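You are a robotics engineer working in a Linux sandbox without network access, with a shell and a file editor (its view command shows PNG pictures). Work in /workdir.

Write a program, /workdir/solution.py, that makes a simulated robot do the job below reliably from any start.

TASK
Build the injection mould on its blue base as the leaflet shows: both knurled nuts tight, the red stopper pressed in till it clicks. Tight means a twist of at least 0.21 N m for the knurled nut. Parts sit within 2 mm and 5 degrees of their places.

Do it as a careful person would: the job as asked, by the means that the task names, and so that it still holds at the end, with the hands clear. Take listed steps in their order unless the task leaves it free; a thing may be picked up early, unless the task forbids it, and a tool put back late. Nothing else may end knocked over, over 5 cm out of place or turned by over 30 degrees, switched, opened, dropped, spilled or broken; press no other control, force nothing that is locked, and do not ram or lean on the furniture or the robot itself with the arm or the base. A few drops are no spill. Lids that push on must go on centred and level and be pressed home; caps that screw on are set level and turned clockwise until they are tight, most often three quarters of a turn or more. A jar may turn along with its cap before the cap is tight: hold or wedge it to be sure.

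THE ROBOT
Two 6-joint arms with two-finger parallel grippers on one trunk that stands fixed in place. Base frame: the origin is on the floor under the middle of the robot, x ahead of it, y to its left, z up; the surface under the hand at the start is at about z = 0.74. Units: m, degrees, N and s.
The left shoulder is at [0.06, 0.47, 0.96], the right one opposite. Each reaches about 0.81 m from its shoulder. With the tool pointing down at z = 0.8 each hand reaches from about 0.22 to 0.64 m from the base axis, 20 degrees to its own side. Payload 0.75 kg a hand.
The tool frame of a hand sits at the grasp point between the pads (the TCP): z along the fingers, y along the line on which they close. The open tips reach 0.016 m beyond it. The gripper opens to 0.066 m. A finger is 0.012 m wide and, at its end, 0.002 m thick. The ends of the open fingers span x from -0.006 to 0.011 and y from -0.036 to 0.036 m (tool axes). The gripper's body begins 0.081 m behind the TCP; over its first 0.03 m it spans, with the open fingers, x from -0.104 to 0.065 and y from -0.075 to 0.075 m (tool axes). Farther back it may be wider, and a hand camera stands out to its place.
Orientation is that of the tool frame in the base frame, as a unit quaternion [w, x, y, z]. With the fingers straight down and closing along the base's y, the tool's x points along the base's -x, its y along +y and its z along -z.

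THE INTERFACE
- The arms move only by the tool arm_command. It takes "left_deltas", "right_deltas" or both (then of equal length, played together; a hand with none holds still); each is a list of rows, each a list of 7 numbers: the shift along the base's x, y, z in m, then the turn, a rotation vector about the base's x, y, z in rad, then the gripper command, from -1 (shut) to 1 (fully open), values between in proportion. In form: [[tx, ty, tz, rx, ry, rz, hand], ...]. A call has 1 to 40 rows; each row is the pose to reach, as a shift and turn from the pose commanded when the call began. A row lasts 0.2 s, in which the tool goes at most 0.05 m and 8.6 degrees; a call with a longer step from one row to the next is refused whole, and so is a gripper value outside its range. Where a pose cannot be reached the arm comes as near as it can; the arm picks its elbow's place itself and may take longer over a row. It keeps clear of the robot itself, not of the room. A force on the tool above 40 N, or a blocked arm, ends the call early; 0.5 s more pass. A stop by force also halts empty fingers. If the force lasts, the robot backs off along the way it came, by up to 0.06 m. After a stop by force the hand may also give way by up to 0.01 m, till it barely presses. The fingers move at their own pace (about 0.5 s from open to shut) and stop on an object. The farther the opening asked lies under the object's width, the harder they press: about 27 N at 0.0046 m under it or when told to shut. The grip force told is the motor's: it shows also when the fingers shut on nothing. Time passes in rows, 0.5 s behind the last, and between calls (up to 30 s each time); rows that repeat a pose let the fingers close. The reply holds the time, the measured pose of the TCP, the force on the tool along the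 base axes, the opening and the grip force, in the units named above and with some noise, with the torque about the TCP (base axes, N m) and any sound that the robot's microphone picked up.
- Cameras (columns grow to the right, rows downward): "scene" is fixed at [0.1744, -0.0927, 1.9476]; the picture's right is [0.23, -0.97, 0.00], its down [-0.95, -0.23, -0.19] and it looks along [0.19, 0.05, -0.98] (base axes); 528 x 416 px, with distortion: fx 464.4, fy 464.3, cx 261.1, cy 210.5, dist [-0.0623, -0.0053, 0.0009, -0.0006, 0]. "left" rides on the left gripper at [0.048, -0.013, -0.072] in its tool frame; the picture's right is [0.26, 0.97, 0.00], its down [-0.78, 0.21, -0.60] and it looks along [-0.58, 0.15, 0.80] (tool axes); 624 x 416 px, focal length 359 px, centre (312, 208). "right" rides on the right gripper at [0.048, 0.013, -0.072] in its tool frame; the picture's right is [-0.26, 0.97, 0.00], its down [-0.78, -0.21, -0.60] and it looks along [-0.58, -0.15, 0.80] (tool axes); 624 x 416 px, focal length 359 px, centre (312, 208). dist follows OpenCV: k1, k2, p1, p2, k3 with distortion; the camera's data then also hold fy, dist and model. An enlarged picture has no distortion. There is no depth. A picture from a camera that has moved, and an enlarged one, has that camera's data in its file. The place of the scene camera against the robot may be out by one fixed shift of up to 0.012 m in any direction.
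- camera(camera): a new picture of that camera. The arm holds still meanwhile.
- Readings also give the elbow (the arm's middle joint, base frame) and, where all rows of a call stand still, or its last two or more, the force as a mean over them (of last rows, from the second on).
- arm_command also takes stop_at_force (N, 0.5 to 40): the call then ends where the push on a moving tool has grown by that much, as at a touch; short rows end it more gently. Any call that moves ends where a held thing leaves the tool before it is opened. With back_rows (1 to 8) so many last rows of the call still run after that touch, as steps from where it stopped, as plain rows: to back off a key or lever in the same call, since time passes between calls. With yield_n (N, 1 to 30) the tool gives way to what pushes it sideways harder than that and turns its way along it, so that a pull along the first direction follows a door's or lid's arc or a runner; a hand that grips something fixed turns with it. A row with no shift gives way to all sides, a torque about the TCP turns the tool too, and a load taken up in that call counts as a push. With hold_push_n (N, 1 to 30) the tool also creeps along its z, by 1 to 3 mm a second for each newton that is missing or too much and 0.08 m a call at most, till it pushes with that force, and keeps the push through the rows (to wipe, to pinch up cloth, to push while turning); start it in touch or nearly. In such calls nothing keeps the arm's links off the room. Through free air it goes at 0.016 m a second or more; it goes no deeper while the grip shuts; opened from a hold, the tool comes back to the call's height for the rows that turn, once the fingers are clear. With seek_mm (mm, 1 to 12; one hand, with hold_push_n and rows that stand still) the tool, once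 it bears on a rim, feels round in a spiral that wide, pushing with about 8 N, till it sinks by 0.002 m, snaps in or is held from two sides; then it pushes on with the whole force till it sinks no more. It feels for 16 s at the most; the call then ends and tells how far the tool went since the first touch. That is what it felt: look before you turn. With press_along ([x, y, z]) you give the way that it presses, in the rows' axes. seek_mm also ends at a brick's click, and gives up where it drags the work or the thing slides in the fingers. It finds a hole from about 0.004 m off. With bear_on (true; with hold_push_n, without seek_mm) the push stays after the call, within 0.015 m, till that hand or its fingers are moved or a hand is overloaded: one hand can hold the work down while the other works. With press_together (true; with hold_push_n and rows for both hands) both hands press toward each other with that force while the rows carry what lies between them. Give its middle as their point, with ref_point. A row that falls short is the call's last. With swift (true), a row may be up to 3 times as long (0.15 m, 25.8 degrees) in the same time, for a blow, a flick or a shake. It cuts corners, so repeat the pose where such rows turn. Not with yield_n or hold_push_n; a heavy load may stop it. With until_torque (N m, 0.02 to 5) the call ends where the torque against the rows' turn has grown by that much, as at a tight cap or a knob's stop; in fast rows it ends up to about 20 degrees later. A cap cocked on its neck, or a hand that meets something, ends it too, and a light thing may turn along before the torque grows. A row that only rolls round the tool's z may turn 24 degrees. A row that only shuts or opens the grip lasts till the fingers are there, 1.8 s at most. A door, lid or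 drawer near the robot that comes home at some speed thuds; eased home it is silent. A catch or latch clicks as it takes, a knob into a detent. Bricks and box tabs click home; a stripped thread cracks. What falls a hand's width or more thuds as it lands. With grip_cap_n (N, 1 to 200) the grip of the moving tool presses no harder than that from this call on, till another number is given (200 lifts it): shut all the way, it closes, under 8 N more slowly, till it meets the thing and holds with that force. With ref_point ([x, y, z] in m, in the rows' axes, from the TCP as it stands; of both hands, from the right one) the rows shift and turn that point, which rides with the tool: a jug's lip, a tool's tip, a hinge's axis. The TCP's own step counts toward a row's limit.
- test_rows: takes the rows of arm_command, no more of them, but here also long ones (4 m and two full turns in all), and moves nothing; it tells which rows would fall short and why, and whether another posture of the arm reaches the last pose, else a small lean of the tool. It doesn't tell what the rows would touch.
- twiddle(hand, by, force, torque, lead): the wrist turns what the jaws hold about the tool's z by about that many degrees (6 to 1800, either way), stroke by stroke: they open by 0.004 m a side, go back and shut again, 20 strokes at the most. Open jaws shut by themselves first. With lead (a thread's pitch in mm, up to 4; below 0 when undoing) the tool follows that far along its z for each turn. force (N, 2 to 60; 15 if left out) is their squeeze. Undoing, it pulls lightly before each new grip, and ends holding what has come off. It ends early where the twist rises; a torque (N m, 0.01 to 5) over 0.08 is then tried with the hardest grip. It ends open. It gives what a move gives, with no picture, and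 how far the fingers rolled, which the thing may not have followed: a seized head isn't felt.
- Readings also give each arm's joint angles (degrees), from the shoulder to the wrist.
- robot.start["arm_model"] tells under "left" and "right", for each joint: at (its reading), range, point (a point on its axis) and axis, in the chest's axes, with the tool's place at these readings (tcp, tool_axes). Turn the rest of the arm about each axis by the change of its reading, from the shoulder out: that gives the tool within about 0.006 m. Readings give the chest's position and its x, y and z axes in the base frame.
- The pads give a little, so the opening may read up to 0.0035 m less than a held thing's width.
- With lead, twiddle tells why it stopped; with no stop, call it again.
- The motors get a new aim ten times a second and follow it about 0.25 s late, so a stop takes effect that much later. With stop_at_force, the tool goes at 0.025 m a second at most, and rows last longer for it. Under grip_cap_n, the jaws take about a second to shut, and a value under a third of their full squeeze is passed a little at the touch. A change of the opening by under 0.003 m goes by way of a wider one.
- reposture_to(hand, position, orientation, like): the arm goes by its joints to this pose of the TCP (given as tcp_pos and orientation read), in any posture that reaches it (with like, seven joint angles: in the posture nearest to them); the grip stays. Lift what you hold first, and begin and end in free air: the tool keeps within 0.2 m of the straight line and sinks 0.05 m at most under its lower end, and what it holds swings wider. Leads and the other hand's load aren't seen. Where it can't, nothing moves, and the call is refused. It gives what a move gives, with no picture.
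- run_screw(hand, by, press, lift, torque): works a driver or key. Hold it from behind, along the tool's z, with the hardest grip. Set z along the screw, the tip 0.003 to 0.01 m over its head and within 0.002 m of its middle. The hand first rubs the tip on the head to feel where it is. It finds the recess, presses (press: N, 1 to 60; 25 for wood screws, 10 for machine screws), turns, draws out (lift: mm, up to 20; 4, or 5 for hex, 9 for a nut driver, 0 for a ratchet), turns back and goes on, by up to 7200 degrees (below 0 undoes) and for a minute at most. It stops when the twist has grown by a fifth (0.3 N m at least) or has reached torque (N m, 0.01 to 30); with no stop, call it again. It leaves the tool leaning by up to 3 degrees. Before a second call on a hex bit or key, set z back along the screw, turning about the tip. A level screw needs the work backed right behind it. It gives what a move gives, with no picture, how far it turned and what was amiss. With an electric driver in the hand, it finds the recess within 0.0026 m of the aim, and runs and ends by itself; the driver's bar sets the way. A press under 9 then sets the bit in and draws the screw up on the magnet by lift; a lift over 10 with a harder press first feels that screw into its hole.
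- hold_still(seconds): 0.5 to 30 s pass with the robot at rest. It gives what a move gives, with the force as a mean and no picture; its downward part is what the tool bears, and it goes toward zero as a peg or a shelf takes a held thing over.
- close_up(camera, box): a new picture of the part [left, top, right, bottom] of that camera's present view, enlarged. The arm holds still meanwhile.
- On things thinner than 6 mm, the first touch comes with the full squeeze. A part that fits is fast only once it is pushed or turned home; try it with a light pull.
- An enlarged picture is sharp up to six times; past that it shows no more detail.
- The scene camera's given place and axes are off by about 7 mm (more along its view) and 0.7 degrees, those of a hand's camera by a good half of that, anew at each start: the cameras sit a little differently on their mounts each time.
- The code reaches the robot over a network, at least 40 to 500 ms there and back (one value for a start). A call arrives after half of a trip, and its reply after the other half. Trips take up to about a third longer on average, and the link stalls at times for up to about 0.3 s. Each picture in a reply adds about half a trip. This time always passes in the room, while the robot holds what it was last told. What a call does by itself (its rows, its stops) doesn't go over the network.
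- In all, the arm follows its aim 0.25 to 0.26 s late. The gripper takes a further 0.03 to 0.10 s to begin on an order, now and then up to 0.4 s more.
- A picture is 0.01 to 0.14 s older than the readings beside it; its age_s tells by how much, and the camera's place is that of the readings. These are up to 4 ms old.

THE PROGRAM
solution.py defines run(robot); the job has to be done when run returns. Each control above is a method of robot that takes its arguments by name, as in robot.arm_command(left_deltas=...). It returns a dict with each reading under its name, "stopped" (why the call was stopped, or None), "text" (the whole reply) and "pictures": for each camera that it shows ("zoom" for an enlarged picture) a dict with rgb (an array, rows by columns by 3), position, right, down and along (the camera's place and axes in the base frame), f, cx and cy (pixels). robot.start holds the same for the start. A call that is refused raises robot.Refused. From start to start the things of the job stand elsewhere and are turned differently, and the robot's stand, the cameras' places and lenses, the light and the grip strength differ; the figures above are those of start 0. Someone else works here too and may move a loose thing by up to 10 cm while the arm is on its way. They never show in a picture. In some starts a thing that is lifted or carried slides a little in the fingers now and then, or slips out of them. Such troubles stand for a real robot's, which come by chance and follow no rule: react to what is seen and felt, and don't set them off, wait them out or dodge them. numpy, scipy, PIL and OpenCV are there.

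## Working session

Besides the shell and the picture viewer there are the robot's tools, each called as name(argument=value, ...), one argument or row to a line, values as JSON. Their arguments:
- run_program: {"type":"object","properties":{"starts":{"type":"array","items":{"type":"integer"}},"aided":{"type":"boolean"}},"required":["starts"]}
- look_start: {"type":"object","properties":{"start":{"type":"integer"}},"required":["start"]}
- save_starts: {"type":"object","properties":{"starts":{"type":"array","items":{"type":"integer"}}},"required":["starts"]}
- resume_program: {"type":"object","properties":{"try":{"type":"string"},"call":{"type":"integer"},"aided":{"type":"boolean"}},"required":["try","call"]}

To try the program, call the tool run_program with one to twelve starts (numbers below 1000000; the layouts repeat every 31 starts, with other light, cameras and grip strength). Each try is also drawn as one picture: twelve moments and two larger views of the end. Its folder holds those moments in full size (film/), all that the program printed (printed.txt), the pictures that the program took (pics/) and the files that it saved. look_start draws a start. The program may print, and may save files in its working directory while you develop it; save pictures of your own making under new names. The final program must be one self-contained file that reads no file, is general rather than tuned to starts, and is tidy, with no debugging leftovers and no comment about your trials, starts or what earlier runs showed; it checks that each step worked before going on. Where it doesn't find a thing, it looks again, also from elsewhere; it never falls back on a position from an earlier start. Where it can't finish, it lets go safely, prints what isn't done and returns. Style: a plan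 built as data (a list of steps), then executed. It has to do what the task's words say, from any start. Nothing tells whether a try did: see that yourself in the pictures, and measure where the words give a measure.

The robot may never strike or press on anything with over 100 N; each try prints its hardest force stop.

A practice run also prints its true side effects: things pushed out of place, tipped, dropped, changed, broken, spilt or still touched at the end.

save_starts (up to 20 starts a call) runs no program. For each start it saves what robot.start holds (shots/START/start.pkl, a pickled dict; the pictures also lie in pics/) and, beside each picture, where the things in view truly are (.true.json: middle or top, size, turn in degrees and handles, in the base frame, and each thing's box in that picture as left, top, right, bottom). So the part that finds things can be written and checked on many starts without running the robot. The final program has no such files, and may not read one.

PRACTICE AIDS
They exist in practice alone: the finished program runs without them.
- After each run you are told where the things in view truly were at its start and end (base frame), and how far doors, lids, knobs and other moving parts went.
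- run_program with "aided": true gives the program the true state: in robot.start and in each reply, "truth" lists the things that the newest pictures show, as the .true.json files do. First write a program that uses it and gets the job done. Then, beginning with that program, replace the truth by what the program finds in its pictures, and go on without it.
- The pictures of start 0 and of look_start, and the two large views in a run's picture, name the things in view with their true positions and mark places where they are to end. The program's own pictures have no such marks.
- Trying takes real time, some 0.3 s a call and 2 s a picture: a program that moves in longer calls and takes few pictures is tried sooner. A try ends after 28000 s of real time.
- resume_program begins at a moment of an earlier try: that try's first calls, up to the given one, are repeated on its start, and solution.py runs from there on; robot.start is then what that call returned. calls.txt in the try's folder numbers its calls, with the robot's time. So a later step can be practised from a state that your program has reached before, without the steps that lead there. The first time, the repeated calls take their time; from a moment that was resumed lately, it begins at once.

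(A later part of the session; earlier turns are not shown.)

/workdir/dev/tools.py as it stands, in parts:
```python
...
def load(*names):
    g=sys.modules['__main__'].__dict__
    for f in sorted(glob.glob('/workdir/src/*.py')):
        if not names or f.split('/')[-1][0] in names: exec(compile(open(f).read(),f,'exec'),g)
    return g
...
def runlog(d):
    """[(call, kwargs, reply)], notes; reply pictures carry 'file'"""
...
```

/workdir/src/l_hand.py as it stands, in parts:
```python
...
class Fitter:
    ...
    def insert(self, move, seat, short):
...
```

```bash
cd /workdir && cat src/j_scene.py src/k_steps.py src/l_hand.py; cat dev/x4.py dev/rec.py dev/mk.sh dev/n.sh dev/v.py dev/sub.py
```

```text
# ---------------------------------------------------------------- what is known of the bench

class Part:
    def __init__(self, kind, frame):
        self.kind, self.frame = kind, frame


class Scene:
    """The fixed things, the mould as far as it is built, and the loose parts."""

    def __init__(self, bench, leaflet):
        trays, holders = Shape(), Shape()
        trays.hulls, holders.rods = bench.trays.hulls, bench.trays.rods
        self.bench, self.floors, self.fixtures = bench, [(trays, np.eye(4))], [(holders, np.eye(4)), (LEAFLET, leaflet)]
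        self.base = None   # the pose of the mould's base
        self.fitted = []   # parts, with their poses against the base
        self.loose = []

    def mould(self, but=()):
        shape = Shape().join(BASE.shape, np.eye(4))
        for part in self.fitted:
            if part not in but:
                shape.join(part.kind.shape, part.frame)
        return shape

    def things(self, but=()):
        mould = [] if self.base is None else [(self.mould(), self.base)]
        return self.fixtures + mould + [(part.kind.shape, part.frame) for part in self.loose if part not in but]

    def relief(self, but=(), also=()):
        return Relief(self.floors + self.things(but) + list(also))

    def lane(self, site):
        """The floor that the base sweeps on its way to a site, with a margin, as a tall thing."""
        corners = np.array([(x, y, z) for x, y in pair(0.104, 0.064) for z in (-0.06, -0.04)])
        return Shape().hull(np.vstack([carry(frame, corners) for frame in (self.base, site)]) / MM), np.eye(4)

    def in_lane(self, site):
        planes = self.lane(site)[0].hulls[0][1]
        planes = planes[np.abs(planes[:, 2]) < 0.5]
        return [part for part in self.loose if (carry(part.frame, part.kind.points) @ planes[:, :3].T + planes[:, 3]).max(1).min() < 0]

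    def site_cost(self, arms, site):
        """How awkward it is to build at a site: the plates that go deep and both nuts need an upright hand."""
        total = 0
        for x, z, favoured, weight in ((0, 0.1, 0, 3), (-0.058, 0.145, 1, 1), (0.058, 0.145, 1, 1)):
            tool = pose(DOWN, np.r_[carry(site, x * X)[:2], TABLE + z])
            total += weight * min(0.015 / max(arm.linkage.slack(tool) - 0.004, 1e-4) + 0.7 * (k != favoured) for k, arm in enumerate(arms))
        return total

    def best_site(self, arms):
        """Where between the trays the mould is best built; its own pose if it does well there."""
        corners, sites = np.array([(x, y, 0) for x, y in pair(0.09, 0.05)]), []
        for x, y, yaw in itertools.product(np.arange(-0.145, 0.02, 0.012), np.arange(-0.03, 0.031, 0.01), (-102, -96, -90, -84, -78)):
            local = pose(rot(Z * yaw * DEG), (x, y, self.base[2, 3] - TABLE))
            if off_trays(carry(local, corners)).min() > 0.009 and on_table(carry(local, corners), 0.012).all():
                sites.append(BASE.like(self.bench.frame @ local, self.base))
        options = [(self.site_cost(arms, site) + 0.3 + 0.15 * len(self.in_lane(site)) + norm(gap(site, self.base)), site)
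                   for site in sorted(sites, key=lambda site: self.site_cost(arms, site))[:60]]
        return min([(self.site_cost(arms, self.base), self.base)] + options, key=lambda option: option[0])[1]


# ---------------------------------------------------------------- the leaflet's steps

class Seat(namedtuple("Seat", "kind x z gates mates")):
    """Where a part belongs (mm along the mould, and of its underside over the table), the heights at which it
    has to slip over or into something on its way down, and the kind of part whose place it must follow."""

    @property
    def frame(self):
        return self.kind.resting(np.eye(3), np.array([self.x * MM, 0, self.z * MM + BASE.points[:, 2].min()]))

    def stations(self, base):
        """The seat, and places just over it from which a part that is well guided slides home by itself."""
        return [Station(shift(Z * short * MM) @ base @ self.frame @ self.kind.flips, (self.gates[0] + 8 - self.z - short) * MM, 0.4 * short)
                for short in (0, 3, 6, 9) if short <= max(0, self.gates[-1] - self.z - 15)]


SEATS = [
    Seat(SPACER, -58, 16, (126, 105, 26), None), Seat(SPACER, 58, 16, (126, 105, 26), None),
    Seat(EJECTOR, 0, 16, (59,), None),
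    Seat(PIN, -17, 22, (26,), EJECTOR), Seat(PIN, 17, 22, (26,), EJECTOR),
    Seat(RETAINER, 0, 26, (85, 59), PIN),
    Seat(SPRING, -34, 35, (58,), None), Seat(SPRING, 34, 35, (58,), None),
    Seat(CORE, 0, 59, (126, 105, 85), None),
    Seat(INSERT, -17, 67, (85, 75), CORE), Seat(INSERT, 17, 67, (85, 75), CORE),
    Seat(CAVITY, 0, 75, (126, 85), INSERT),
    Seat(BUSH, -58, 75, (126, 105, 95), None), Seat(BUSH, 58, 75, (126, 105, 95), None),
    Seat(TOP, 0, 95, (126, 106), None),
    Seat(NUT, -58, 107, (126,), None), Seat(NUT, 58, 107, (126,), None),
    Seat(SPRUE, 0, 88, (107, 95), TOP),
    Seat(RING, 0, 107, (120,), SPRUE),
    Seat(STOPPER, 0, 113, (120,), SPRUE),
]


# ---------------------------------------------------------------- looking and handling

# Poses from which an arm surveys the bench: ahead of and inward from its shoulder, height, inward yaw, lean.
SURVEY = ((0.27, 0.02, 1.03, 0, -20), (0.27, 0.20, 1.03, 0, -20), (0.30, 0.34, 1.03, 0, -20), (0.24, 0.40, 1.03, 10, -12),
          (0.36, 0.42, 1.0, 20, 5), (0.38, 0.27, 0.98, -70, 0), (0.45, 0.22, 1.0, 0, -3), (0.46, 0.0, 1.0, 0, -7),
          (0.42, -0.03, 0.98, 80, -10))


class Fitter:
    """Finds, takes and puts parts with both arms."""

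    def __init__(self, robot):
        self.robot, self.arms, self.scene = robot, [Arm(robot, "left"), Arm(robot, "right")], None
        self.held = None  # the part in the hand, its pose in the tool's frame in self.grip
        self.grip = None

    def survey(self, arm, aside=0.0):
        shots, side = [], arm.linkage.side
        for x, y, z, yaw, lean in SURVEY:
            tool = pose(hand_turn(side * (yaw * DEG - 8 * aside), lean * DEG), arm.linkage.shoulder * [1, 1, 0] + [x, side * (y - aside), z])
            arm.follow(arm.timed(arm.line(arm.tool, tool)))
            shots.append(arm.shoot())
        arm.follow(arm.timed(arm.line(arm.tool, arm.rest)))
        return shots

    def take_stock(self):
        for arm in self.arms[::-1]:
            arm.reposture(arm.angles(arm.rest))
        shots = [self.survey(arm) for arm in self.arms]
        bench = calibrate([arm.sight for arm in self.arms], shots)
        if bench is None:
            raise Trouble("the trays were not made out")
        views = [anchored(arm.sight.view(shot), bench) for arm, own in zip(self.arms, shots) for shot in own]
        scene = self.scene = Scene(bench, find_leaflet(views, bench.frame))
        scene.loose = [Part(PIN, PIN.resting(np.eye(3), place)) for place in bench.pins]
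        for kind, frame, merit in Search(views, bench.frame, scene.floors, scene.things()).find([BASE] + [seat.kind for seat in SEATS if seat.kind is not PIN]):
            note("found", kind.name, frame[:3, 3] / MM, "tilt %d" % (angle_between(frame[:3, 2], Z) / DEG), merit)
            if kind is BASE:
                scene.base = level(frame)
            else:
                scene.loose.append(Part(kind, frame))

    def travel(self, arm, goal):
        cargo = carry(self.grip, self.held.kind.points[::3]) if self.held else np.zeros((0, 3))
        arm.follow(way_to(arm, goal, self.scene.relief([self.held]), cargo))
        if self.held and arm.width < self.girth - 5 * MM:
            raise Trouble("the part slipped out")

    def park(self, but=None):
        for arm in self.arms:
            if arm is not but and norm(gap(arm.tool, arm.rest)[:3]) > 0.03:
                q = arm.angles(arm.rest)
                self.travel(arm, arm.sight.tool(np.r_[q[:5], np.clip(arm.q[5], -0.8, 0.8)]))

    def close_view(self, arm, points, border=0.012):
        """A picture enlarged around the points."""
        whole = arm.sight.view(Shot(self.robot.start["pictures"][arm.hand], arm.q, arm.width), arm.load)
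        pixels = whole.pixels(points)
        size = np.ptp(pixels, axis=0) + 2 * border * whole.focal / norm(points.mean(0) - whole.eye)
        share = max(*(size / whole.size), 0.25)
        if share > 0.75:
            return arm.look()
        corner = np.clip((pixels.min(0) + pixels.max(0) - share * whole.size) / 2, 0, (1 - share) * whole.size)
        return arm.look(np.r_[corner, corner + share * whole.size])

    def confirm(self, arm, part):
        """Looks at a loose part from nearby and sets its pose right."""
        kind, scene, view = part.kind, self.scene, arm.look()
        screens = nearby(scene.things([part]), part.frame[:3, 3], 0.15)
        flat = np.abs(part.frame[2, :3]).max() > 0.9995
        found = locate(kind.shape, part.frame, view, stiffness(5, 5, 1, *[0.7 if flat else 4] * 2, 5), 0.008, screens)
        merit, frame = merit_of(kind, found, [view], Relief(scene.floors + screens)), found.frame
        note("  confirm", kind.name, merit, gap(frame, part.frame) / np.repeat([MM, DEG], 3), view=view.frame, items=[(kind.name, frame)])
        if merit < 0.45:
            others = Search([view], scene.bench.frame, scene.floors, scene.things([part])).find([kind])
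            note("  search", [(f[:3, 3], m) for _, f, m in others], view=view.frame, items=[(kind.name, f) for _, f, m in others])
            if others and others[0][2] > merit + 0.05:
                _, frame, merit = others[0]
        if merit < LIKELY:
            raise Trouble(f"the {kind.name} is not where it was")
        part.frame = kind.like(frame, part.frame)

    def pick(self, part, move):
        arm, kind, before = move.arm, part.kind, part.frame
        self.park(arm)
        arm.opening = min(move.girth + PLAY, OPEN)
        up = unit(Z - move.pick[:3, 1] * move.pick[2, 1])
        depth = carry(part.frame, kind.points)[:, 2].max() - carry(move.pick, TIP)[2]
        self.travel(arm, shift(up * (depth + 0.022)) @ move.pick)
        self.confirm(arm, part)
        change = gap(part.frame, before)
        if norm(change[:3]) > 0.008 or norm(change[3:]) > 8 * DEG:
            raise Trouble(f"the {kind.name} has moved")
        tool = part.frame @ inv(before) @ move.pick
        arm.glide(shift(up * (depth + 0.005)) @ tool)
        arm.glide(tool, 0.25, free=False)
        if gap(arm.tool, tool)[2] > 2 * MM:
            arm.trim[1] += gap(arm.tool, tool)[2] / 0.6
            arm.glide(tool, 0.25, free=False)
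        if gap(arm.tool, tool)[2] > 3.5 * MM:
            raise Trouble(f"the fingers did not get down beside the {kind.name}")
        self.grip = between_pads(kind, inv(arm.tool) @ part.frame)
        arm.set_jaws(0)
        note("  gripped", kind.name, arm.width / MM, "of", move.girth / MM, arm.reply[arm.hand + "_grasp_force"])
        if not -4.5 * MM < arm.width - move.girth < 2 * MM:
            raise Trouble(f"the fingers missed the {kind.name}")
        self.held, self.girth, arm.load = part, move.girth, kind.mass

    def check_grip(self, arm):
        """Looks how the part lies in the fingers."""
        kind = self.held.kind
        view, turn = self.close_view(arm, carry(arm.tool @ self.grip, kind.points)), np.kron(np.eye(2), arm.tool[:3, :3])
        found = locate(kind.shape, arm.tool @ self.grip, view, turn @ stiffness(2, 0.5, 1.2, 1.5, 6, 1.5) @ turn.T, 0.005)
        note("  grip", kind.name, found.score, gap(inv(arm.tool) @ found.frame, self.grip) / np.repeat([MM, DEG], 3), view=view.frame, items=[(kind.name, found.frame)])
        self.grip = inv(arm.tool) @ found.frame

    def release(self, arm):
        self.held.frame = arm.tool @ self.grip
        self.held, arm.load = None, 0.0
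        arm.set_jaws(self.girth + PLAY)

    def put_down(self, move, frame):
        arm, part = move.arm, self.held
        self.travel(arm, shift(0.025 * Z) @ move.place)
        self.check_grip(arm)
        frame = part.kind.like(frame, move.place @ self.grip)
        tool = frame @ inv(self.grip)
        arm.glide(shift(0.006 * Z) @ tool)
        arm.glide(shift(-0.002 * Z) @ tool, 0.15, free=False)
        self.release(arm)
        part.frame = frame
        arm.glide(shift(Z * (carry(frame, part.kind.points)[:, 2].max() - carry(tool, TIP)[2] + 0.022)) @ arm.tool)
        self.confirm(arm, part)

    def sight_mould(self, arm, mates=None):
        """Sets the mould's pose right by a new picture, and that of the parts of one kind in it."""
        scene, view = self.scene, arm.look()
        screens = [(self.held.kind.shape, arm.tool @ self.grip)] if self.held else []
        found = locate(scene.mould(), level(scene.base), view, stiffness(6, 6, 2, 0.5, 0.5, 2), 0.008, screens)
        note("  mould", found.score, found.support, gap(found.frame, level(scene.base)) / np.repeat([MM, DEG], 3), view=view.frame, items=[("mould base", found.frame)] + [(p.kind.name, found.frame @ p.frame) for p in scene.fitted])
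        if found.score < 0.3:
            raise Trouble("the mould is not where it was")
        scene.base = found.frame
        return view

    def insert(self, move, seat, short):
        arm, kind, scene = move.arm, seat.kind, self.scene
        over = shift(Z * ((seat.gates[0] + 22 - seat.z) * MM - short)) @ move.place
        if kind.plate:
            aside = scene.base[:3, 1] * np.sign((arm.linkage.shoulder - scene.base[:3, 3]) @ scene.base[:3, 1])
            over = shift(0.065 * aside + Z * (126 - seat.gates[0]) * MM) @ over
        self.travel(arm, over)
        self.check_grip(arm)
        self.sight_mould(arm)
        goal = kind.like(level(scene.base @ seat.frame, None), move.place @ self.grip) @ inv(self.grip)

        def at(height):
            return shift(Z * (height - seat.z) * MM) @ goal

        def off():
            return gap(arm.tool @ self.grip, goal @ self.grip) / np.repeat([MM, DEG], 3) + [0, 0, seat.z, 0, 0, 0]

        if kind.plate:
            arm.glide(at(144))
        floor = seat.z + short / MM - 3 * (short == 0)
        for gate in seat.gates:
            if off()[2] > gate + 8:
                arm.glide(at(gate + 5), 0.4, free=gate == seat.gates[0])
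            for attempt in range(6):
                note("   before gate", gate, off())
                arm.glide(at(max(gate - 7, floor)), 0.08, free=False)
                note("   after gate", gate, off())
                if off()[2] < gate - 2:
                    break
                arm.glide(at(gate + 7), 0.2, free=False)
            else:
                raise Trouble(f"the {kind.name} does not go in")
        if seat.gates[-1] - 7 > floor:
            arm.glide(at(floor), 0.25, free=False)
        note("   down", off())

    def install(self, seat):
        scene, kind = self.scene, seat.kind
        part = min((part for part in scene.loose if part.kind is kind), key=lambda part: norm(gap(part.frame, scene.base)[:3]))
        relief = scene.relief([part])
        stations = [Station(part.frame[None], 0.03, 0)] + seat.stations(level(scene.base))
        goals = range(1, len(stations))
        move = route(self.arms, kind, stations, goals, relief)
        if move is None:
            stations += free_stations(kind, scene.bench.frame, relief)
            move = route(self.arms, kind, stations, goals, relief)
        if move is None:
            raise Trouble(f"the {kind.name} cannot be reached")
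        self.pick(part, move)
        if move.target not in goals:
            self.put_down(move, stations[move.target].frames[0])
            return False
        arm = move.arm
        self.insert(move, seat, stations[move.target].frames[0][2, 3] - stations[1].frames[0][2, 3])
        self.release(arm)
        arm.glide(shift(0.035 * Z) @ arm.tool)
        scene.loose.remove(part)
        part.frame = kind.like(seat.frame, inv(scene.base) @ part.frame)
        scene.fitted.append(part)
        view = self.sight_mould(arm)
        found = locate(kind.shape, scene.base @ part.frame, view, stiffness(1, 1, 4, 3, 3, 2), 0.004, [(scene.mould([part]), scene.base)])
        note("  seated", kind.name, found.score, gap(inv(scene.base) @ found.frame, part.frame) / np.repeat([MM, DEG], 3), view=view.frame, items=[(kind.name, found.frame)])
        return True

    def clear_away(self, part, zone):
        scene = self.scene
        stations = [Station(part.frame[None], 0.03, 0)] + free_stations(part.kind, scene.bench.frame, scene.relief([part], [zone]))
        move = route(self.arms, part.kind, stations, range(1, len(stations)), scene.relief([part]))
        if move:
            self.pick(part, move)
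            self.put_down(move, stations[move.target].frames[0])
        return move is not None

    def draw_base(self):
        scene = self.scene
        site = scene.best_site(self.arms)
        note("site", site[:3, 3] / MM, "from", scene.base[:3, 3] / MM)
        if site is scene.base:
            return True
        if any(self.clear_away(part, scene.lane(site)) for part in scene.in_lane(site)):
            return False
        self.park()
        girth, holds = 0.018, {}
        for arm in self.arms:
            hold = pillar_hold(arm, scene.base, site, scene.relief(), girth)
            arm.opening = girth + PLAY
            self.travel(arm, shift(0.03 * Z - 0.03 * (scene.base @ hold)[:3, 2]) @ scene.base @ hold)
            self.sight_mould(arm)
            arm.glide(scene.base @ hold)
            arm.set_jaws(0)
            note("  pillar", arm.width / MM)
            holds[arm] = inv(level(scene.base)) @ arm.tool
        way, start = gap(site, level(scene.base)), level(scene.base)
        count = int(norm(way[:3]) / 0.012) + 4
        shares = (1 - np.cos(np.pi * np.arange(1, count + 1) / count)) / 2
        drive({arm: arm.lead([arm.angles(nudge(start, share * way) @ hold) for share in shares]) for arm, hold in holds.items()})
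        for _ in range(4):
            lags = {arm: gap(site @ hold, arm.tool)[:3] * [1, 1, 0] for arm, hold in holds.items()}
            note("  lags", *[lag / MM for lag in lags.values()], *[arm.reply[arm.hand + "_ft_force"] for arm in holds])
            if max(map(norm, lags.values())) < 0.004:
                break
            drive({arm: [arm.linkage.angles(shift(share * lag) @ arm.linkage.tool(arm.aim)) for share in (0.3, 0.6, 0.9, 0.9)] for arm, lag in lags.items()})
        drive({arm: arm.lead([arm.q] * 2) for arm in holds})
        scene.base = site
        for arm in self.arms:
            arm.set_jaws(girth + PLAY)
            arm.glide(shift(0.03 * Z - 0.03 * arm.tool[:3, 2]) @ arm.tool)
        self.sight_mould(arm)
        return True


TIP = np.array([2.5, 0, 16]) * MM


def level(frame, floor=TABLE):
    return pose(rot(Z * heading(frame[:3, 0])), frame[:3, 3] if floor is None else np.r_[frame[:2, 3], floor - BASE.points[:, 2].min()])


def between_pads(kind, frame):
    """A part's pose in the tool's frame once the closing fingers have centred it and set it square."""
    if kind.round:
        turn = swing(frame[:3, 2], frame[:3, 2] * [1, 0, 1])
    else:
        across = frame[:3, np.abs(frame[1, :3]).argmax()]
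        turn = swing(across, Y * across[1])
    return pose(rot(turn) @ frame[:3, :3], frame[:3, 3] * [1, 0, 1])


def pillar_hold(arm, base, site, relief, girth):
    """The tool's pose against the base for drawing it by the pillar on the arm's own side."""
    outward = np.sign(-arm.linkage.side * base[1, 0])
    holds = np.array([shift((0.058 * outward, 0, 0)) @ pose(rot(Z * (heading(-outward * X) + yaw * DEG))) @ grasp(z * Z, lean * DEG, 8 * MM)
                      for yaw in range(-50, 51, 10) for lean in range(25, 61, 5) for z in (-0.01, 0.005, 0.02)])
    costs = tool_costs(arm, base @ holds, np.full(len(holds), girth), 0.03, relief) + tool_costs(arm, site @ holds, girth, 0.03) + 20 * holds[:, 2, 3]
    note("  hold", costs.min(), holds[costs.argmin()][:3, 2:].T.ravel())
    return holds[costs.argmin()]


def run(robot):
    f=Fitter(robot);f.take_stock()
    while not f.draw_base(): pass
    for k,seat in enumerate(SEATS[:15]):
        note('STEP',k,seat.kind.name,seat.x,state=_dump(f))
        while not f.install(seat): pass
    note('STEP',15,state=_dump(f))


import pickle as _pickle, time as _time, traceback as _tb
class _Rec:
    def __init__(s,robot):
        s._r=robot;s.start=robot.start;s.Refused=robot.Refused;s.log=[('start',{},s._strip(robot.start))];s.t=0
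    def _strip(s,r):
        r={k:v for k,v in r.items()}
        r['pictures']={c:{k:v for k,v in p.items() if k!='rgb'} for c,p in r.get('pictures',{}).items()};return r
    def __getattr__(s,n):
        def f(**kw):
            try: r=getattr(s._r,n)(**kw)
            except s._r.Refused as e:
                s.log.append((n,kw,str(e)));raise
            s.log.append((n,kw,s._strip(r)));s.t=r.get('time_s',s.t)
            if r.get('pictures'): _S['pics']+=1
            if r.get('truth'): _S['truth']=r['truth']
            return r
        return f
_S={'pics':0,'notes':[],'lines':[]}
def note(*a,**kw):
    txt=' '.join(np.array2string(x,precision=2,suppress_small=True,max_line_width=300) if isinstance(x,np.ndarray) else '%.2f'%x if isinstance(x,float) else str(x) for x in a)
    r=_S.get('rec')
    _S['lines'].append('%6.1f c%d p%d %s'%(r.t,len(r.log)-1,_S['pics'],txt) if r else txt)
    if _S.get('echo'): print(_S['lines'][-1])
    if kw: _S['notes'].append((len(r.log)-1 if r else 0,_S['pics'],txt,kw))
_run=run
def run(robot):
    r=_S['rec']=_Rec(robot);t=_time.time();c=_time.process_time()
    try: _run(r)
    except Exception: print(_tb.format_exc()[-900:]);note(_tb.format_exc())
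    finally:
        note('real %.0f s cpu %.0f s'%(_time.time()-t,_time.process_time()-c))
        _pickle.dump((r.log,_S['notes']),open('log.pkl','wb'));open('notes.txt','w').write('\n'.join(_S['lines'])+'\n')
def _dump(f):
    s=f.scene;P=lambda L:[(p.kind.name,p.frame) for p in L]
    return _pickle.dumps(dict(arms=[(a.linkage.errors,a.sight.mount,a.sight.backdrop[0],a.trim,a.opening,a.aim,a.q,a.width) for a in f.arms],bench=(s.bench.frame,s.bench.trays.hulls,s.bench.trays.rods,s.bench.pins),leaflet=s.fixtures[1][1],base=s.base,fitted=P(s.fitted),loose=P(s.loose)))
#!/bin/bash
# usage: dev/mk.sh [extra files]  -> solution.py with recorder
cd /workdir; cat src/*.py "$@" dev/rec.py > solution.py; python3 -c "import ast;ast.parse(open('solution.py').read())" && wc -l solution.py
#!/bin/bash
# n.sh RUN_START [grep -v pattern]
d=/workdir/runs/${1/_/_start}; cat $d/printed.txt | tail -5; grep -v -E "${2:-follow|found|calibration}" $d/notes.txt | tr -s ' ' | sed 's/\[ /[/g; s/ \]/]/g' | cut -c1-170
"""v.py RUN PIC[:zoom].. : noted pictures with their fitted outlines; zoom>0 crops about the last item"""
import sys;sys.path.insert(0,'dev')
from tools import *
load();K={k.name:k for k in KINDS}
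ims=[]
for a in sys.argv[1:]:
    if '_' in a: log,notes=runlog(a.replace('_','_start'));P=[p for c,kw,r in log[1:] if not isinstance(r,str) for p in r['pictures'].values()];continue
    raw=a.endswith('r');a=a.rstrip('r');n,z=(a.split(':')+[0])[:2];n=int(n);z=float(z)
    N=[kw for c,p,t,kw in notes if p==n and 'view' in kw];v=View(rgb(P[n-1]),N[-1]['view'] if N else np.eye(4));sc=(z or 1)*624/v.size[0]
    items=[(K[k].shape,f) for kw in N for k,f in kw['items']]
    im=draw(v,[],sc)
    for k,(sh,T) in enumerate([] if raw else items):
        for p in (Trace(v,sh,T,[i for j,i in enumerate(items) if j!=k and not(i[0] is sh and norm(i[1][:3,3]-T[:3,3])<.012)]).pixels+.5)*sc-.5: cv2.circle(im,(int(p[0]*16),int(p[1]*16)),10,[(255,0,255),(0,255,255),(255,255,0)][k%3],-1,cv2.LINE_AA,4)
    if z: im=cv2.getRectSubPix(im,(624,416),tuple((v.pixels(items[-1][1][:3,3]) if items else v.centre)*sc))
    im=cv2.resize(im,(624,416));cv2.putText(im,str(n),(3,18),0,.6,(255,255,0),2);ims.append(im)
show(ims,3 if len(ims)!=4 else 2,1 if len(ims)<5 else .85)
def sub(f,a,b):
    f=f if '/' in f else __import__('glob').glob('/workdir/src/'+f+'*')[0]
    s=open(f).read();assert s.count(a)==1,(f,a,s.count(a));open(f,'w').write(s.replace(a,b))
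def between(f,a,b,new):
    f=f if '/' in f else __import__('glob').glob('/workdir/src/'+f+'*')[0]
    s=open(f).read();assert s.count(a)==1,(f,a,s.count(a));i=s.index(a);j=s.index(b,i+1) if b else len(s);open(f,'w').write(s[:i]+new+s[j:])
```

```bash
cd /workdir && cat dev/tools.py; dev/n.sh 014_22; ls runs/014_start22 runs/014_start22/film
```

```text
import glob,pickle,sys,json,time
def load(*names):
    g=sys.modules['__main__'].__dict__
    for f in sorted(glob.glob('/workdir/src/*.py')):
        if not names or f.split('/')[-1][0] in names: exec(compile(open(f).read(),f,'exec'),g)
    return g
import numpy as np,cv2
np.set_printoptions(suppress=True,linewidth=200,precision=3)
def draw(view,items,scale=1,im=None):
    g=sys.modules['__main__'].__dict__
    if im is None: im=cv2.resize((255*(view.rgb/255.)**0.7).astype(np.uint8),None,fx=scale,fy=scale,interpolation=cv2.INTER_CUBIC)
    for k,(sh,T) in enumerate(items):
        t=g['Trace'](view,sh,T)
        for p in (t.pixels+0.5)*scale-0.5: cv2.circle(im,(int(p[0]*16),int(p[1]*16)),12,[(255,0,255),(0,255,255),(255,255,0)][k%3],-1,cv2.LINE_AA,4)
    return im
def show(ims,cols=3,scale=1,out='/tmp/m.png'):
    sys.path.insert(0,'/workdir');from mont import mont
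    mont(ims,out,cols,scale)
def truth(s):
    return json.load(open(f'/workdir/shots/{s%31}/pics/000_scene.true.json'))['things']
def pic(run,n,dark=True):
    g=sys.modules['__main__'].__dict__
    f=glob.glob(f'/workdir/runs/{run}/pics/{n}*.png')[0]
    c=json.load(open(f[:-3]+'json'));c['rgb']=cv2.imread(f)[...,::-1];v=g['View'](c)
    if dark:
        m=(v.rgb.max(2)>42).astype(np.uint8);v.free=cv2.erode(m|cv2.morphologyEx(m,cv2.MORPH_CLOSE,np.ones((35,35),np.uint8)),np.ones((7,7),np.uint8))
    return v
def measure(build,par,obs,sig=1.5,reaches=(12,8,6,4,3,3,2),pri=(20,20,20,8,8,8)):
    """obs: list of [view,frame]; returns refined params"""
    from scipy.spatial import cKDTree
    g=sys.modules['__main__'].__dict__
    names=list(par);x0=np.array([par[k] for k in names],float);x=x0.copy();n=len(x);P=g['stiffness'](*pri)
    for reach in reaches:
      for wd in (0.7,0.45):
        sh=build(**dict(zip(names,x)));shs=[build(**dict(zip(names,x+0.01*np.eye(n)[k]))) for k in range(n)]
        N=n+6*len(obs);H=np.zeros((N,N));b=np.zeros(N);H[:n,:n]=np.eye(n)/sig**2;b[:n]=(x0-x)/sig**2;sc=[]
        for i,(v,T) in enumerate(obs):
            t=g['Trace'](v,sh,T);t.search(reach);w,tr=t.misses(T,reach*wd);J=np.zeros((len(w),N));J[:,n+6*i:n+6*i+6]=t.slopes(T)
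            eye=g['carry'](g['inv'](T),v.eye)
            for k,s2 in enumerate(shs):
                o=s2.outline(eye)[:,:3];d,j=cKDTree(o).query(t.local);ok=d<5e-5
                J[:,k]=ok*((v.pixels(g['carry'](T,o[j]))-t.pixels)*t.across).sum(1)/0.01
            W=J.T*tr*t.weight/(reach*wd*.8)**2;H+=W@J;b+=W@w;H[n+6*i:n+6*i+6,n+6*i:n+6*i+6]+=P;sc.append((t.misses(T,2)[1]*t.weight).sum()/t.weight.sum())
        d=np.linalg.solve(H,b);x+=d[:n]
        for i,o in enumerate(obs): o[1]=g['nudge'](o[1],d[n+6*i:n+6*i+6])
    sd=np.sqrt(np.diag(np.linalg.inv(H)))[:n]
    print(' '.join(f'{k}={a:.2f}({s:.2f})' for k,a,s in zip(names,x,sd)),'scores',np.round(sc,2))
    return build(**dict(zip(names,x)))
import os
if os.path.exists('/tmp/m.png'): os.remove('/tmp/m.png')
def runlog(d):
    """[(call, kwargs, reply)], notes; reply pictures carry 'file'"""
    if not d.startswith('/'): d='/workdir/runs/'+d
    log,notes=pickle.load(open(d+'/log.pkl','rb'))
    files=sorted([f for f in glob.glob(d+'/pics/*.png') if not f.split('/')[-1].startswith('000_')],key=lambda f:int(f.split('/')[-1].split('_')[0]));k=0
    for n,kw,r in log:
        if isinstance(r,str): continue
        for c,p in r['pictures'].items():
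            if n=='start': p['file']=f'{d}/pics/000_{c}.png'
            else: p['file']=files[k] if k<len(files) else None;k+=1
    return log,notes
def rgb(p):
    return dict(p,rgb=cv2.imread(p['file'])[...,::-1])
def note(*a,**kw): print(*[np.round(x,2) if isinstance(x,(np.ndarray,float)) else x for x in a])
def survey(d,n=None):
    g=sys.modules['__main__'].__dict__
    log,_=runlog(d);S=[g['Sight'](log[0][2],h) for h in('left','right')]
    return S,[[g['Shot'](rgb(r['pictures'][h]),s.linkage.read(log[i-1][2],h),log[i-1][2][h+'_grip_width']) for i,(c,kw,r) in enumerate(log) if c=='camera' and kw['camera']==h][:n] for s,h in zip(S,('left','right'))],log
def calibrated(s,run='010'):
    """bench, sights, views (frames refined on the trays), log; cached"""
    g=sys.modules['__main__'].__dict__
    S,shots,log=survey(f'{run}_start{s}');f=f'/workdir/runs/{run}_start{s}/cal.pkl'
    if not os.path.exists(f):
        b=g['calibrate'](S,shots);fr=[g['anchored'](v,b).frame for x,own in zip(S,shots) for v in map(x.view,own)]
        pickle.dump((b,[(x.linkage.errors,x.mount,x.backdrop) for x in S],fr),open(f,'wb'))
    b,c,fr=pickle.load(open(f,'rb'))
    for x,e in zip(S,c): x.linkage.errors,x.mount,x.backdrop=e
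    V=[x.view(sh) for x,own in zip(S,shots) for sh in own]
    for v,F in zip(V,fr): v.frame=F
    return b,S,V,log
os.environ['OMP_NUM_THREADS']='1'
def truths(log,b=None,s=None):
    """all true things seen in a log; centres moved into the calibrated frame when b, s are given"""
    g=sys.modules['__main__'].__dict__;D=[]
    for n,kw,r in log:
        if isinstance(r,str): continue
        for t in r.get('truth') or []:
            if not any(d['name']==t['name'] and np.linalg.norm(np.subtract(d['centre'],t['centre']))<.004 for d in D): D.append(dict(t))
    for t in truth(s) if s is not None else []:
        if not any(d['name']==t['name'] and np.linalg.norm(np.subtract(d['centre'],t['centre']))<.004 for d in D): D.append(dict(t))
    if b is not None:
        for t in D: t['c']=g['carry'](b.frame,np.array(t['centre'])-offset(s)*(1 if s%31 else .5)-[.485,-.025,.74])
    return D
def offset(s):
    p=[t['centre'] for t in truth(s) if t['name']=='ejector pin'];c=[t['centre'] for t in truth(s) if t['name']=='core plate'][0]
    y=max(q[1] for q in p)
    if len(p)==1 and y-c[1]<0.115: y+=0.06
    return np.array([p[0][0]-0.46,y-0.345,0])
def scene_of(s):
    g=sys.modules['__main__'].__dict__;run='010' if s<12 else '011'
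    b,S,V,log=calibrated(s,run)
    class R: start=log[0][2]
    A=[g['Arm'](R,h) for h in('left','right')]
    for a,x in zip(A,S): a.sight,a.linkage=x,x.linkage;a.q=a.aim=a.angles(a.rest)
    sc=g['Scene'](b,g['find_leaflet'](V,b.frame));K={k.name:k for k in g['KINDS']}
    for n,f,m in pickle.load(open(f'/workdir/runs/{run}_start{s}/found.pkl','rb')):
        if n=='mould base': sc.base=K[n].resting(g['rot']([0,0,g['heading'](f[:3,0])]),np.r_[f[:2,3],.74])
        else: sc.loose.append(g['Part'](K[n],f))
    sc.loose+=[g['Part'](g['PIN'],g['PIN'].resting(np.eye(3),p)) for p in b.pins]
    return A,sc
    ~~~~~~~~~~~~^^^^^^^^^^^
  File "solution.py", line 1417, in confirm
    raise Trouble(f"the {kind.name} is not where it was")
<run_path>.Trouble: the ejector pin is not where it was

 74.1 c40 p18 site [341.29 6.66 803.5] from [489.5 -25.7 803.5]
 74.1 c40 p18 route spacer block [0, 31] 3.32 left lean 0 0 slack 70 114 roll 9 -1 tip [0. 0. -2.5] checked 2 109
 97.6 c42 p19 confirm spacer block 0.79 [-0.2 -0.41 -0.35 0.07 0.01 0.02]
 103.9 c45 p19 gripped spacer block 55.80 of 56.00 27.20
 107.2 c47 p20 grip spacer block 0.82 [-0.29 0.13 -0.78 0.16 -0.15 0.08]
 114.8 c52 p21 confirm spacer block 0.80 [-0.56 0.51 -1.13 0.15 0.11 0.18]
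 114.8 c52 p21 site [341.29 6.66 803.5] from [489.5 -25.7 803.5]
 119.3 c53 p21 hold 1.71 [-0.42 -0. -0.91 0.06 0. -0.]
 125.1 c55 p22 mould 0.67 128.89 [-0.7 1.18 1.92 -0.08 0.06 0.07]
 129.3 c57 p22 pillar 11.70
 129.3 c57 p22 hold 1.55 [0.42 0. -0.91 -0.06 0. -0.]
 134.8 c59 p23 mould 0.68 160.68 [0.19 -2.83 1.3 0.06 -0.04 -0.09]
 138.9 c61 p23 pillar 11.70
 143.1 c62 p23 lags [-9.28 0.81 -0.] [-12.19 3.67 0.] [10.1, -8.5, 0.2] [9.5, 5.4, -3.3]
 144.8 c63 p23 lags [-1.18 -1. -0.] [-5. 2.17 0.] [10.6, -7.7, 0.1] [11.4, 5.8, -5.4]
 146.4 c64 p23 lags [0.23 -0.63 -0.] [-2.58 2.57 0.] [9.4, -7.8, -0.7] [10.5, 4.2, -4.9]
 155.0 c70 p24 mould 0.65 172.31 [1.18 -1.58 0.33 -0.13 0.07 1.78]
 155.0 c70 p24 STEP 0 spacer block -58
 155.0 c70 p24 route spacer block [0, 1] 4.05 left lean 15 14 slack 82 55 roll -37 31 tip [1.04 0. 9.64] checked 2 2
 166.0 c73 p25 confirm spacer block 0.85 [0.34 0.37 -0.74 -0.43 0.32 -0.09]
 172.2 c76 p25 gripped spacer block 55.80 of 56.00 27.50
 177.5 c78 p26 grip spacer block 0.80 [-0.11 0.13 0.07 0.07 -0.2 -0.22]
 177.5 c79 p27 mould 0.77 17.79 [0.13 1.4 0.14 -0.01 -0.06 0.17]
 180.1 c80 p27 before gate 126 [-1.01 0.68 128.28 0.28 0.22 0.05]
 182.5 c81 p27 after gate 126 [0.81 0.05 120.5 0.08 -0.21 -0.01]
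 184.3 c82 p27 before gate 105 [1.21 -1.17 113.51 -0.11 -0.32 -0.17]
 187.1 c83 p27 after gate 105 [0.33 -0.45 99.05 0.03 -0.09 0.1]
 189.7 c84 p27 before gate 26 [0.52 -0.82 33.3 0.03 -0.17 0.11]
 192.4 c85 p27 after gate 26 [0.39 -0.75 22.12 -0.05 -0.15 0.16]
 194.2 c86 p27 down [0.37 -0.86 16.43 -0.08 -0.16 0.08]
 198.6 c89 p28 mould 0.63 138.09 [-0.1 0.28 0.53 0.22 0.32 -0.08]
 198.6 c89 p28 seated spacer block 0.85 [0.03 0.1 -0.12 0.15 -0.26 -0.07]
 198.6 c89 p28 STEP 1 spacer block 58
 198.6 c89 p28 route spacer block [0, 1] 3.51 left lean 0 0 slack 113 109 roll -1 31 tip [0. 0. 9.5] checked 2 2
 204.1 c91 p29 confirm spacer block 0.80 [0.24 -0.15 0.01 0.01 -0.05 0.01]
 211.8 c95 p29 gripped spacer block 55.80 of 56.00 26.80
 216.7 c97 p30 grip spacer block 0.76 [0.06 0.06 -0.36 0.27 -0.48 -0.19]
 216.7 c98 p31 mould 0.71 95.78 [0.66 -1.46 -0.21 0.03 0.17 -0.37]
 219.4 c99 p31 before gate 126 [-0.71 -0.43 132.09 0.23 0.17 0.13]
 222.1 c100 p31 after gate 126 [0.44 -0.44 121.43 0.08 -0.18 -0.03]
 223.9 c101 p31 before gate 105 [0.3 -0.84 112.91 -0.09 -0.25 -0.05]
 226.8 c102 p31 after gate 105 [-0.41 0.2 99.57 0.11 -0.05 -0.01]
 229.4 c103 p31 before gate 26 [-0.03 0.26 32.25 -0.07 -0.13 -0.08]
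 232.1 c104 p31 after gate 26 [0.14 -0.06 22.49 -0.16 0.01 0.07]
 233.9 c105 p31 down [0.01 0.17 17.12 -0.15 0.01 0.07]
 238.2 c108 p32 mould 0.68 307.21 [-0.05 0.35 0.87 0.07 0.1 0.14]
 238.2 c108 p32 seated spacer block 0.80 [-0.07 -0.08 -0.28 -0.33 -0.32 -0.13]
 238.2 c108 p32 STEP 2 ejector plate 0
 238.2 c108 p32 route ejector plate [0, 3] 6.34 left lean 0 0 slack 185 45 roll -129 27 tip [16. 0. 0.] checked 5 5
 246.6 c111 p33 confirm ejector plate 0.82 [0.92 -0.15 -0.43 0.38 -0.42 0.09]
 252.4 c114 p33 gripped ejector plate 49.60 of 50.00 27.00
 260.9 c117 p34 grip ejector plate 0.75 [0.34 0.22 1.52 0.26 -3.48 0.24]
 260.9 c118 p35 mould 0.83 34.89 [-0.42 0.83 0.03 -0. -0.21 -0.01]
 267.1 c120 p35 before gate 59 [0.6 -0.83 64.76 -0.18 0.17 -0.11]
 269.7 c121 p35 after gate 59 [0.03 -0.49 52.68 -0.2 0.18 -0.08]
 272.1 c122 p35 down [0.56 -0.63 22.85 -0.3 0.15 -0.16]
 275.8 c125 p36 mould 0.70 234.81 [0.41 -0.01 -0.37 -0.58 -0.03 -0.3]
 275.8 c125 p36 seated ejector plate 0.77 [-0.24 -0.02 -0.72 0.26 0.98 0.18]
 275.8 c125 p36 STEP 3 ejector pin -17
 275.8 c125 p36 route ejector pin [0, 1] 3.09 left lean 4 4 slack 180 61 roll 5 -2 tip [0.35 0. 6.52] checked 2 2
 282.1 c127 p37 confirm ejector pin 0.25 [1.6 0.02 0.15 -0.07 0.13 -0.]
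 282.1 c127 p37 search []
 282.1 c127 p37 Traceback (most recent call last):
 File "solution.py", line 1657, in run
 try: _run(r)
 ~~~~^^^
 File "solution.py", line 1626, in run
 while not f.install(seat): pass
 ~~~~~~~~~^^^^^^
 File "solution.py", line 1531, in install
 self.pick(part, move)
 ~~~~~~~~~^^^^^^^^^^^^
 File "solution.py", line 1427, in pick
 self.confirm(arm, part)
 ~~~~~~~~~~~~^^^^^^^^^^^
 File "solution.py", line 1417, in confirm
 raise Trouble(f"the {kind.name} is not where it was")
<run_path>.Trouble: the ejector pin is not where it was

 282.1 c127 p37 real 425 s cpu 24 s
runs/014_start22:
calls.txt
film
film.png
log.pkl
notes.txt
pics
printed.txt
solution.py

runs/014_start22/film:
00_0s.png
01_18s.png
02_30s.png
03_50s.png
04_74s.png
05_111s.png
06_128s.png
07_151s.png
08_180s.png
09_217s.png
10_244s.png
11_283s.png
```

```bash
cd /workdir && export OMP_NUM_THREADS=1 && python3 dev/v.py 014_22 27 32 35 36 37:3 37:3r; dev/n.sh 014_14 | grep -v gate | tail -42
```

```text
 178.0 c77 p26 grip spacer block 0.81 [-0.17 -0.01 -0.25 0.25 0.08 0.09]
 178.0 c78 p27 mould 0.58 37.68 [-0.28 -0.18 3.3 -0.12 0.02 0.05]
 193.9 c85 p27 down [-0.03 -1.64 14.65 -0.33 -0.31 -0.34]
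 197.2 c88 p28 mould 0.69 196.92 [0.12 -1.52 0.91 -0.42 -0.02 -0.06]
 197.2 c88 p28 seated spacer block 0.85 [0.06 -0.01 0.15 0.03 -0.25 -0.18]
 197.2 c88 p28 STEP 1 spacer block 58
 197.2 c88 p28 route spacer block [0, 1] 3.62 left lean 0 0 slack 217 136 roll -89 33 tip [0. 0. 9.5] checked 2 2
 204.9 c90 p29 confirm spacer block 0.85 [0.21 0.28 -0.01 0.15 -0.03 -0.05]
 211.0 c93 p29 gripped spacer block 55.70 of 56.00 33.40
 217.8 c95 p30 grip spacer block 0.76 [-0.02 0.08 -0.22 -0.09 -0.03 -0.]
 217.8 c96 p31 mould 0.65 67.71 [0.19 -0.92 0.88 0.1 -0.04 0.22]
 233.7 c103 p31 down [-0.43 0.19 17.23 0.12 0.17 -0.19]
 237.9 c106 p32 mould 0.72 344.17 [-0.27 0.77 1.78 -0.03 0.15 0.06]
 237.9 c106 p32 seated spacer block 0.79 [-0.26 0. -0.42 -0.12 0.22 -0.21]
 237.9 c106 p32 STEP 2 ejector plate 0
 237.9 c106 p32 route ejector plate [0, 3] 6.04 left lean 0 0 slack 162 76 roll -18 28 tip [16. 0. 0.] checked 5 5
 242.3 c108 p33 confirm ejector plate 0.81 [0.23 -1.25 -0.24 0.03 -0.5 -0.1]
 248.3 c111 p33 gripped ejector plate 49.70 of 50.00 32.80
 252.9 c113 p34 grip ejector plate 0.76 [-0.49 0.04 0.02 -0.47 -0.35 -0.01]
 252.9 c114 p35 mould 0.85 48.06 [1.15 -0.94 -0.02 -0.07 0.13 0.06]
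 263.6 c118 p35 down [-1.02 0.34 22.1 0.4 0.14 -0.02]
 267.2 c121 p36 mould 0.74 250.58 [-1.17 0.68 1.21 -0.52 -0.07 -0.28]
 267.2 c121 p36 seated ejector plate 0.79 [-0.16 -0.08 -0.7 0.14 0.74 0.14]
 267.2 c121 p36 STEP 3 ejector pin -17
 267.2 c121 p36 route ejector pin [0, 1] 3.00 left lean 0 0 slack 189 73 roll 0 28 tip [0. 0. 6.5] checked 2 2
 273.8 c123 p37 confirm ejector pin 0.27 [0.34 -0.62 0.03 0.06 0.05 0.]
 273.8 c123 p37 search [(array([0.44120229, 0.49475369, 0.779506]), np.float64(0.3609866229764436))]
 273.8 c123 p37 Traceback (most recent call last):
 File "solution.py", line 1657, in run
 try: _run(r)
 ~~~~^^^
 File "solution.py", line 1626, in run
 while not f.install(seat): pass
 ~~~~~~~~~^^^^^^
 File "solution.py", line 1531, in install
 self.pick(part, move)
 ~~~~~~~~~^^^^^^^^^^^^
 File "solution.py", line 1430, in pick
 raise Trouble(f"the {kind.name} has moved")
<run_path>.Trouble: the ejector pin has moved

 273.8 c123 p37 real 421 s cpu 27 s
```

View /tmp/m.png

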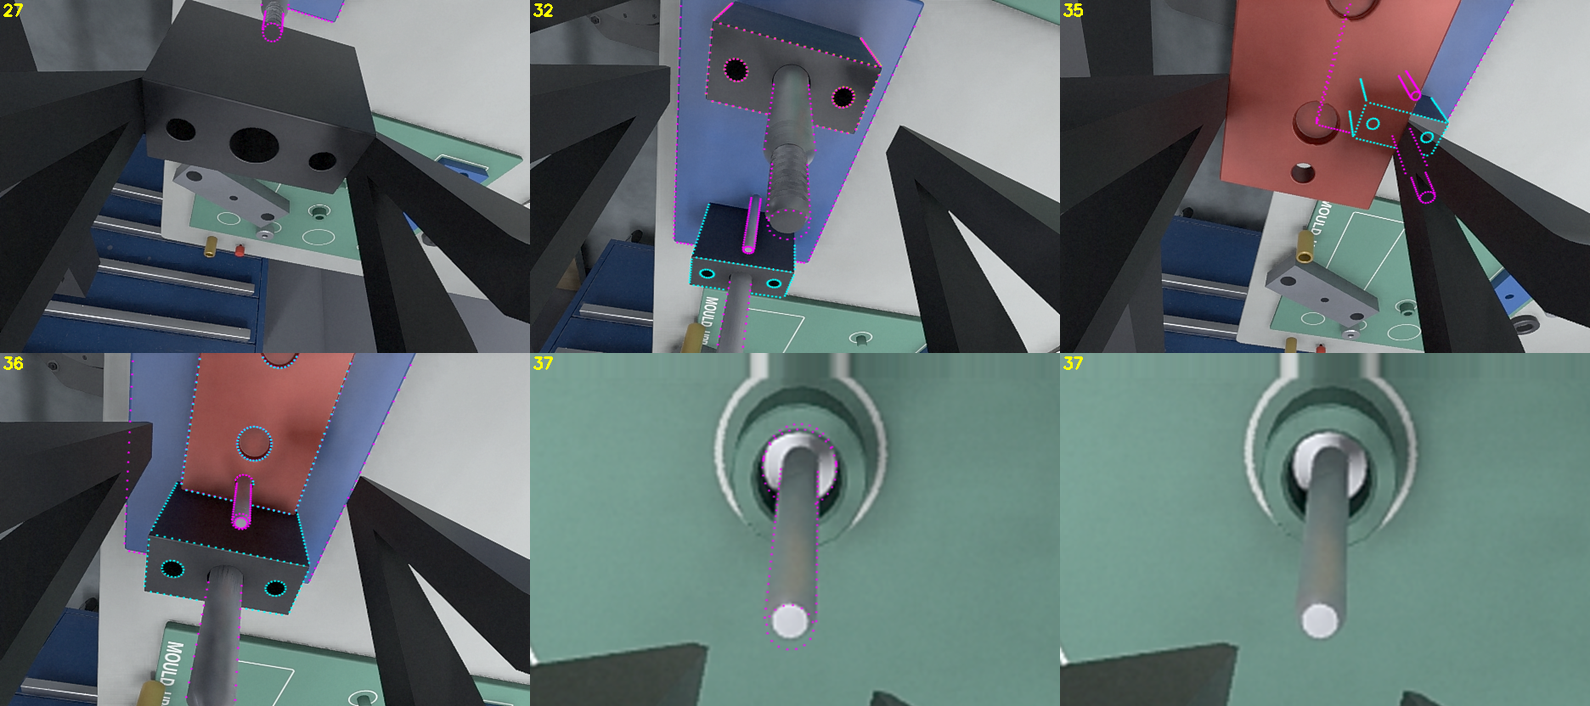

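```bash
cd /workdir && export OMP_NUM_THREADS=1 && cat > /tmp/t.py <<'E'
import sys;sys.path.insert(0,'dev')
from tools import *
import collections
D=collections.defaultdict(list)
for s in range(31):
    for f in glob.glob(f'/workdir/shots/{s}/pics/*.true.json'):
        for t in json.load(open(f))['things']: D[t['name']].append(t)
for s in range(24):
    log,_=runlog(('010' if s<12 else '011')+f'_start{s}')
    for c,kw,r in log:
        if not isinstance(r,str):
            for t in r.get('truth') or []: D[t['name']].append(t)
for n,L in D.items():
    print(n,len(L),collections.Counter(tuple(t['size']) for t in L).most_common(2),collections.Counter(t['centre'][2] for t in L).most_common(4))
print(D['mould base'][0]);print(D['spacer block'][0])
log,_=runlog('014_start22')
for t in [r for c,kw,r in log if r.get('truth')][-3]['truth']: print(t)
E
python3 /tmp/t.py | cut -c1-400
```

```text
mould base 1053 [((0.18, 0.1, 0.126), 1053)] [(0.803, 1053)]
ejector plate 1051 [((0.086, 0.05, 0.01), 1051)] [(0.753, 788), (0.752, 90), (0.751, 81), (0.745, 48)]
retainer plate 1052 [((0.086, 0.05, 0.009), 1052)] [(0.752, 836), (0.744, 127), (0.749, 89)]
core plate 1053 [((0.142, 0.056, 0.016), 1053)] [(0.756, 1053)]
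cavity plate 1022 [((0.142, 0.056, 0.02), 1022)] [(0.758, 933), (0.755, 45), (0.754, 41), (0.757, 3)]
top plate 1053 [((0.142, 0.056, 0.012), 1053)] [(0.754, 706), (0.752, 221), (0.746, 82), (0.751, 41)]
spacer block 2072 [((0.026, 0.056, 0.043), 2072)] [(0.769, 927), (0.761, 845), (0.766, 88), (0.753, 86)]
ejector pin 2052 [((0.012, 0.012, 0.063), 2052)] [(0.779, 2052)]
return spring 2004 [((0.014, 0.014, 0.023), 2004)] [(0.751, 1146), (0.759, 717), (0.746, 141)]
core insert 2104 [((0.022, 0.021, 0.018), 2104)] [(0.749, 1067), (0.757, 775), (0.75, 176), (0.753, 45)]
guide bush 2066 [((0.018, 0.017, 0.031), 2066)] [(0.755, 1126), (0.763, 699), (0.749, 241)]
sprue bush 210 [((0.024, 0.023, 0.032), 210)] [(0.756, 98), (0.764, 87), (0.754, 25)]
locating ring 51 [((0.044, 0.042, 0.01), 51)] [(0.745, 25), (0.753, 19), (0.749, 6), (0.75, 1)]
knurled nut 5 [((0.028, 0.027, 0.014), 5)] [(0.747, 2), (0.755, 2), (0.752, 1)]
{'name': 'mould base', 'centre': [0.519, -0.026, 0.803], 'size': [0.18, 0.1, 0.126], 'yaw': -92.0, 'tilt': 0, 'foot_top_z': [0.74, 0.866], 'box': [221, 147, 296, 200]}
{'name': 'spacer block', 'centre': [0.484, 0.119, 0.769], 'size': [0.026, 0.056, 0.043], 'yaw': -163.0, 'tilt': 0, 'foot_top_z': [0.748, 0.791], 'box': [202, 164, 213, 179]}
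{'name': 'mould base', 'centre': [0.341, 0.004, 0.803], 'size': [0.18, 0.1, 0.126], 'yaw': -88.0, 'tilt': 0, 'foot_top_z': [0.74, 0.866]}
{'name': 'ejector plate', 'centre': [0.342, 0.004, 0.763], 'size': [0.086, 0.05, 0.01], 'yaw': 91.0, 'tilt': 0, 'foot_top_z': [0.758, 0.768]}
{'name': 'retainer plate', 'centre': [0.385, 0.32, 0.752], 'size': [0.086, 0.05, 0.009], 'yaw': -90.0, 'tilt': 0, 'foot_top_z': [0.748, 0.757]}
{'name': 'core plate', 'centre': [0.595, 0.2, 0.756], 'size': [0.142, 0.056, 0.016], 'yaw': -90.0, 'tilt': 0, 'foot_top_z': [0.748, 0.764]}
{'name': 'cavity plate', 'centre': [0.368, -0.311, 0.758], 'size': [0.142, 0.056, 0.02], 'yaw': 154.0, 'tilt': 0, 'foot_top_z': [0.748, 0.768]}
{'name': 'top plate', 'centre': [0.595, -0.25, 0.754], 'size': [0.142, 0.056, 0.012], 'yaw': -90.0, 'tilt': 0, 'foot_top_z': [0.748, 0.76]}
{'name': 'spacer block', 'centre': [0.343, -0.053, 0.779], 'size': [0.026, 0.056, 0.043], 'yaw': -88.0, 'tilt': 0, 'foot_top_z': [0.758, 0.801]}
{'name': 'ejector pin', 'centre': [0.46, 0.345, 0.779], 'size': [0.012, 0.012, 0.063], 'yaw': -90.0, 'tilt': 0, 'foot_top_z': [0.748, 0.811]}
{'name': 'return spring', 'centre': [0.688, 0.371, 0.751], 'size': [0.014, 0.014, 0.023], 'yaw': 109.0, 'tilt': 0, 'foot_top_z': [0.74, 0.763]}
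{'name': 'core insert', 'centre': [0.397, 0.421, 0.749], 'size': [0.022, 0.021, 0.018], 'yaw': 6.0, 'tilt': 0, 'foot_top_z': [0.74, 0.758]}
{'name': 'spacer block', 'centre': [0.34, 0.062, 0.779], 'size': [0.026, 0.056, 0.043], 'yaw': -88.0, 'tilt': 0, 'foot_top_z': [0.758, 0.801]}
{'name': 'ejector pin', 'centre': [0.46, 0.285, 0.779], 'size': [0.012, 0.012, 0.063], 'yaw': -90.0, 'tilt': 0, 'foot_top_z': [0.748, 0.811]}
{'name': 'return spring', 'centre': [0.496, 0.426, 0.751], 'size': [0.014, 0.014, 0.023], 'yaw': -84.0, 'tilt': 0, 'foot_top_z': [0.74, 0.763]}
{'name': 'core insert', 'centre': [0.598, 0.314, 0.757], 'size': [0.022, 0.021, 0.018], 'yaw': -13.0, 'tilt': 0, 'foot_top_z': [0.748, 0.766]}
{'name': 'guide bush', 'centre': [0.321, -0.225, 0.763], 'size': [0.018, 0.017, 0.031], 'yaw': 170.0, 'tilt': 0, 'foot_top_z': [0.748, 0.779]}
{'name': 'sprue bush', 'centre': [0.658, -0.25, 0.756], 'size': [0.024, 0.023, 0.032], 'yaw': -40.0, 'tilt': 0, 'foot_top_z': [0.74, 0.772]}
```

```bash
cd /workdir && export OMP_NUM_THREADS=1 && python3 dev/v.py 014_22 22r 23r 24r 28r
```

```text
(no output)
```

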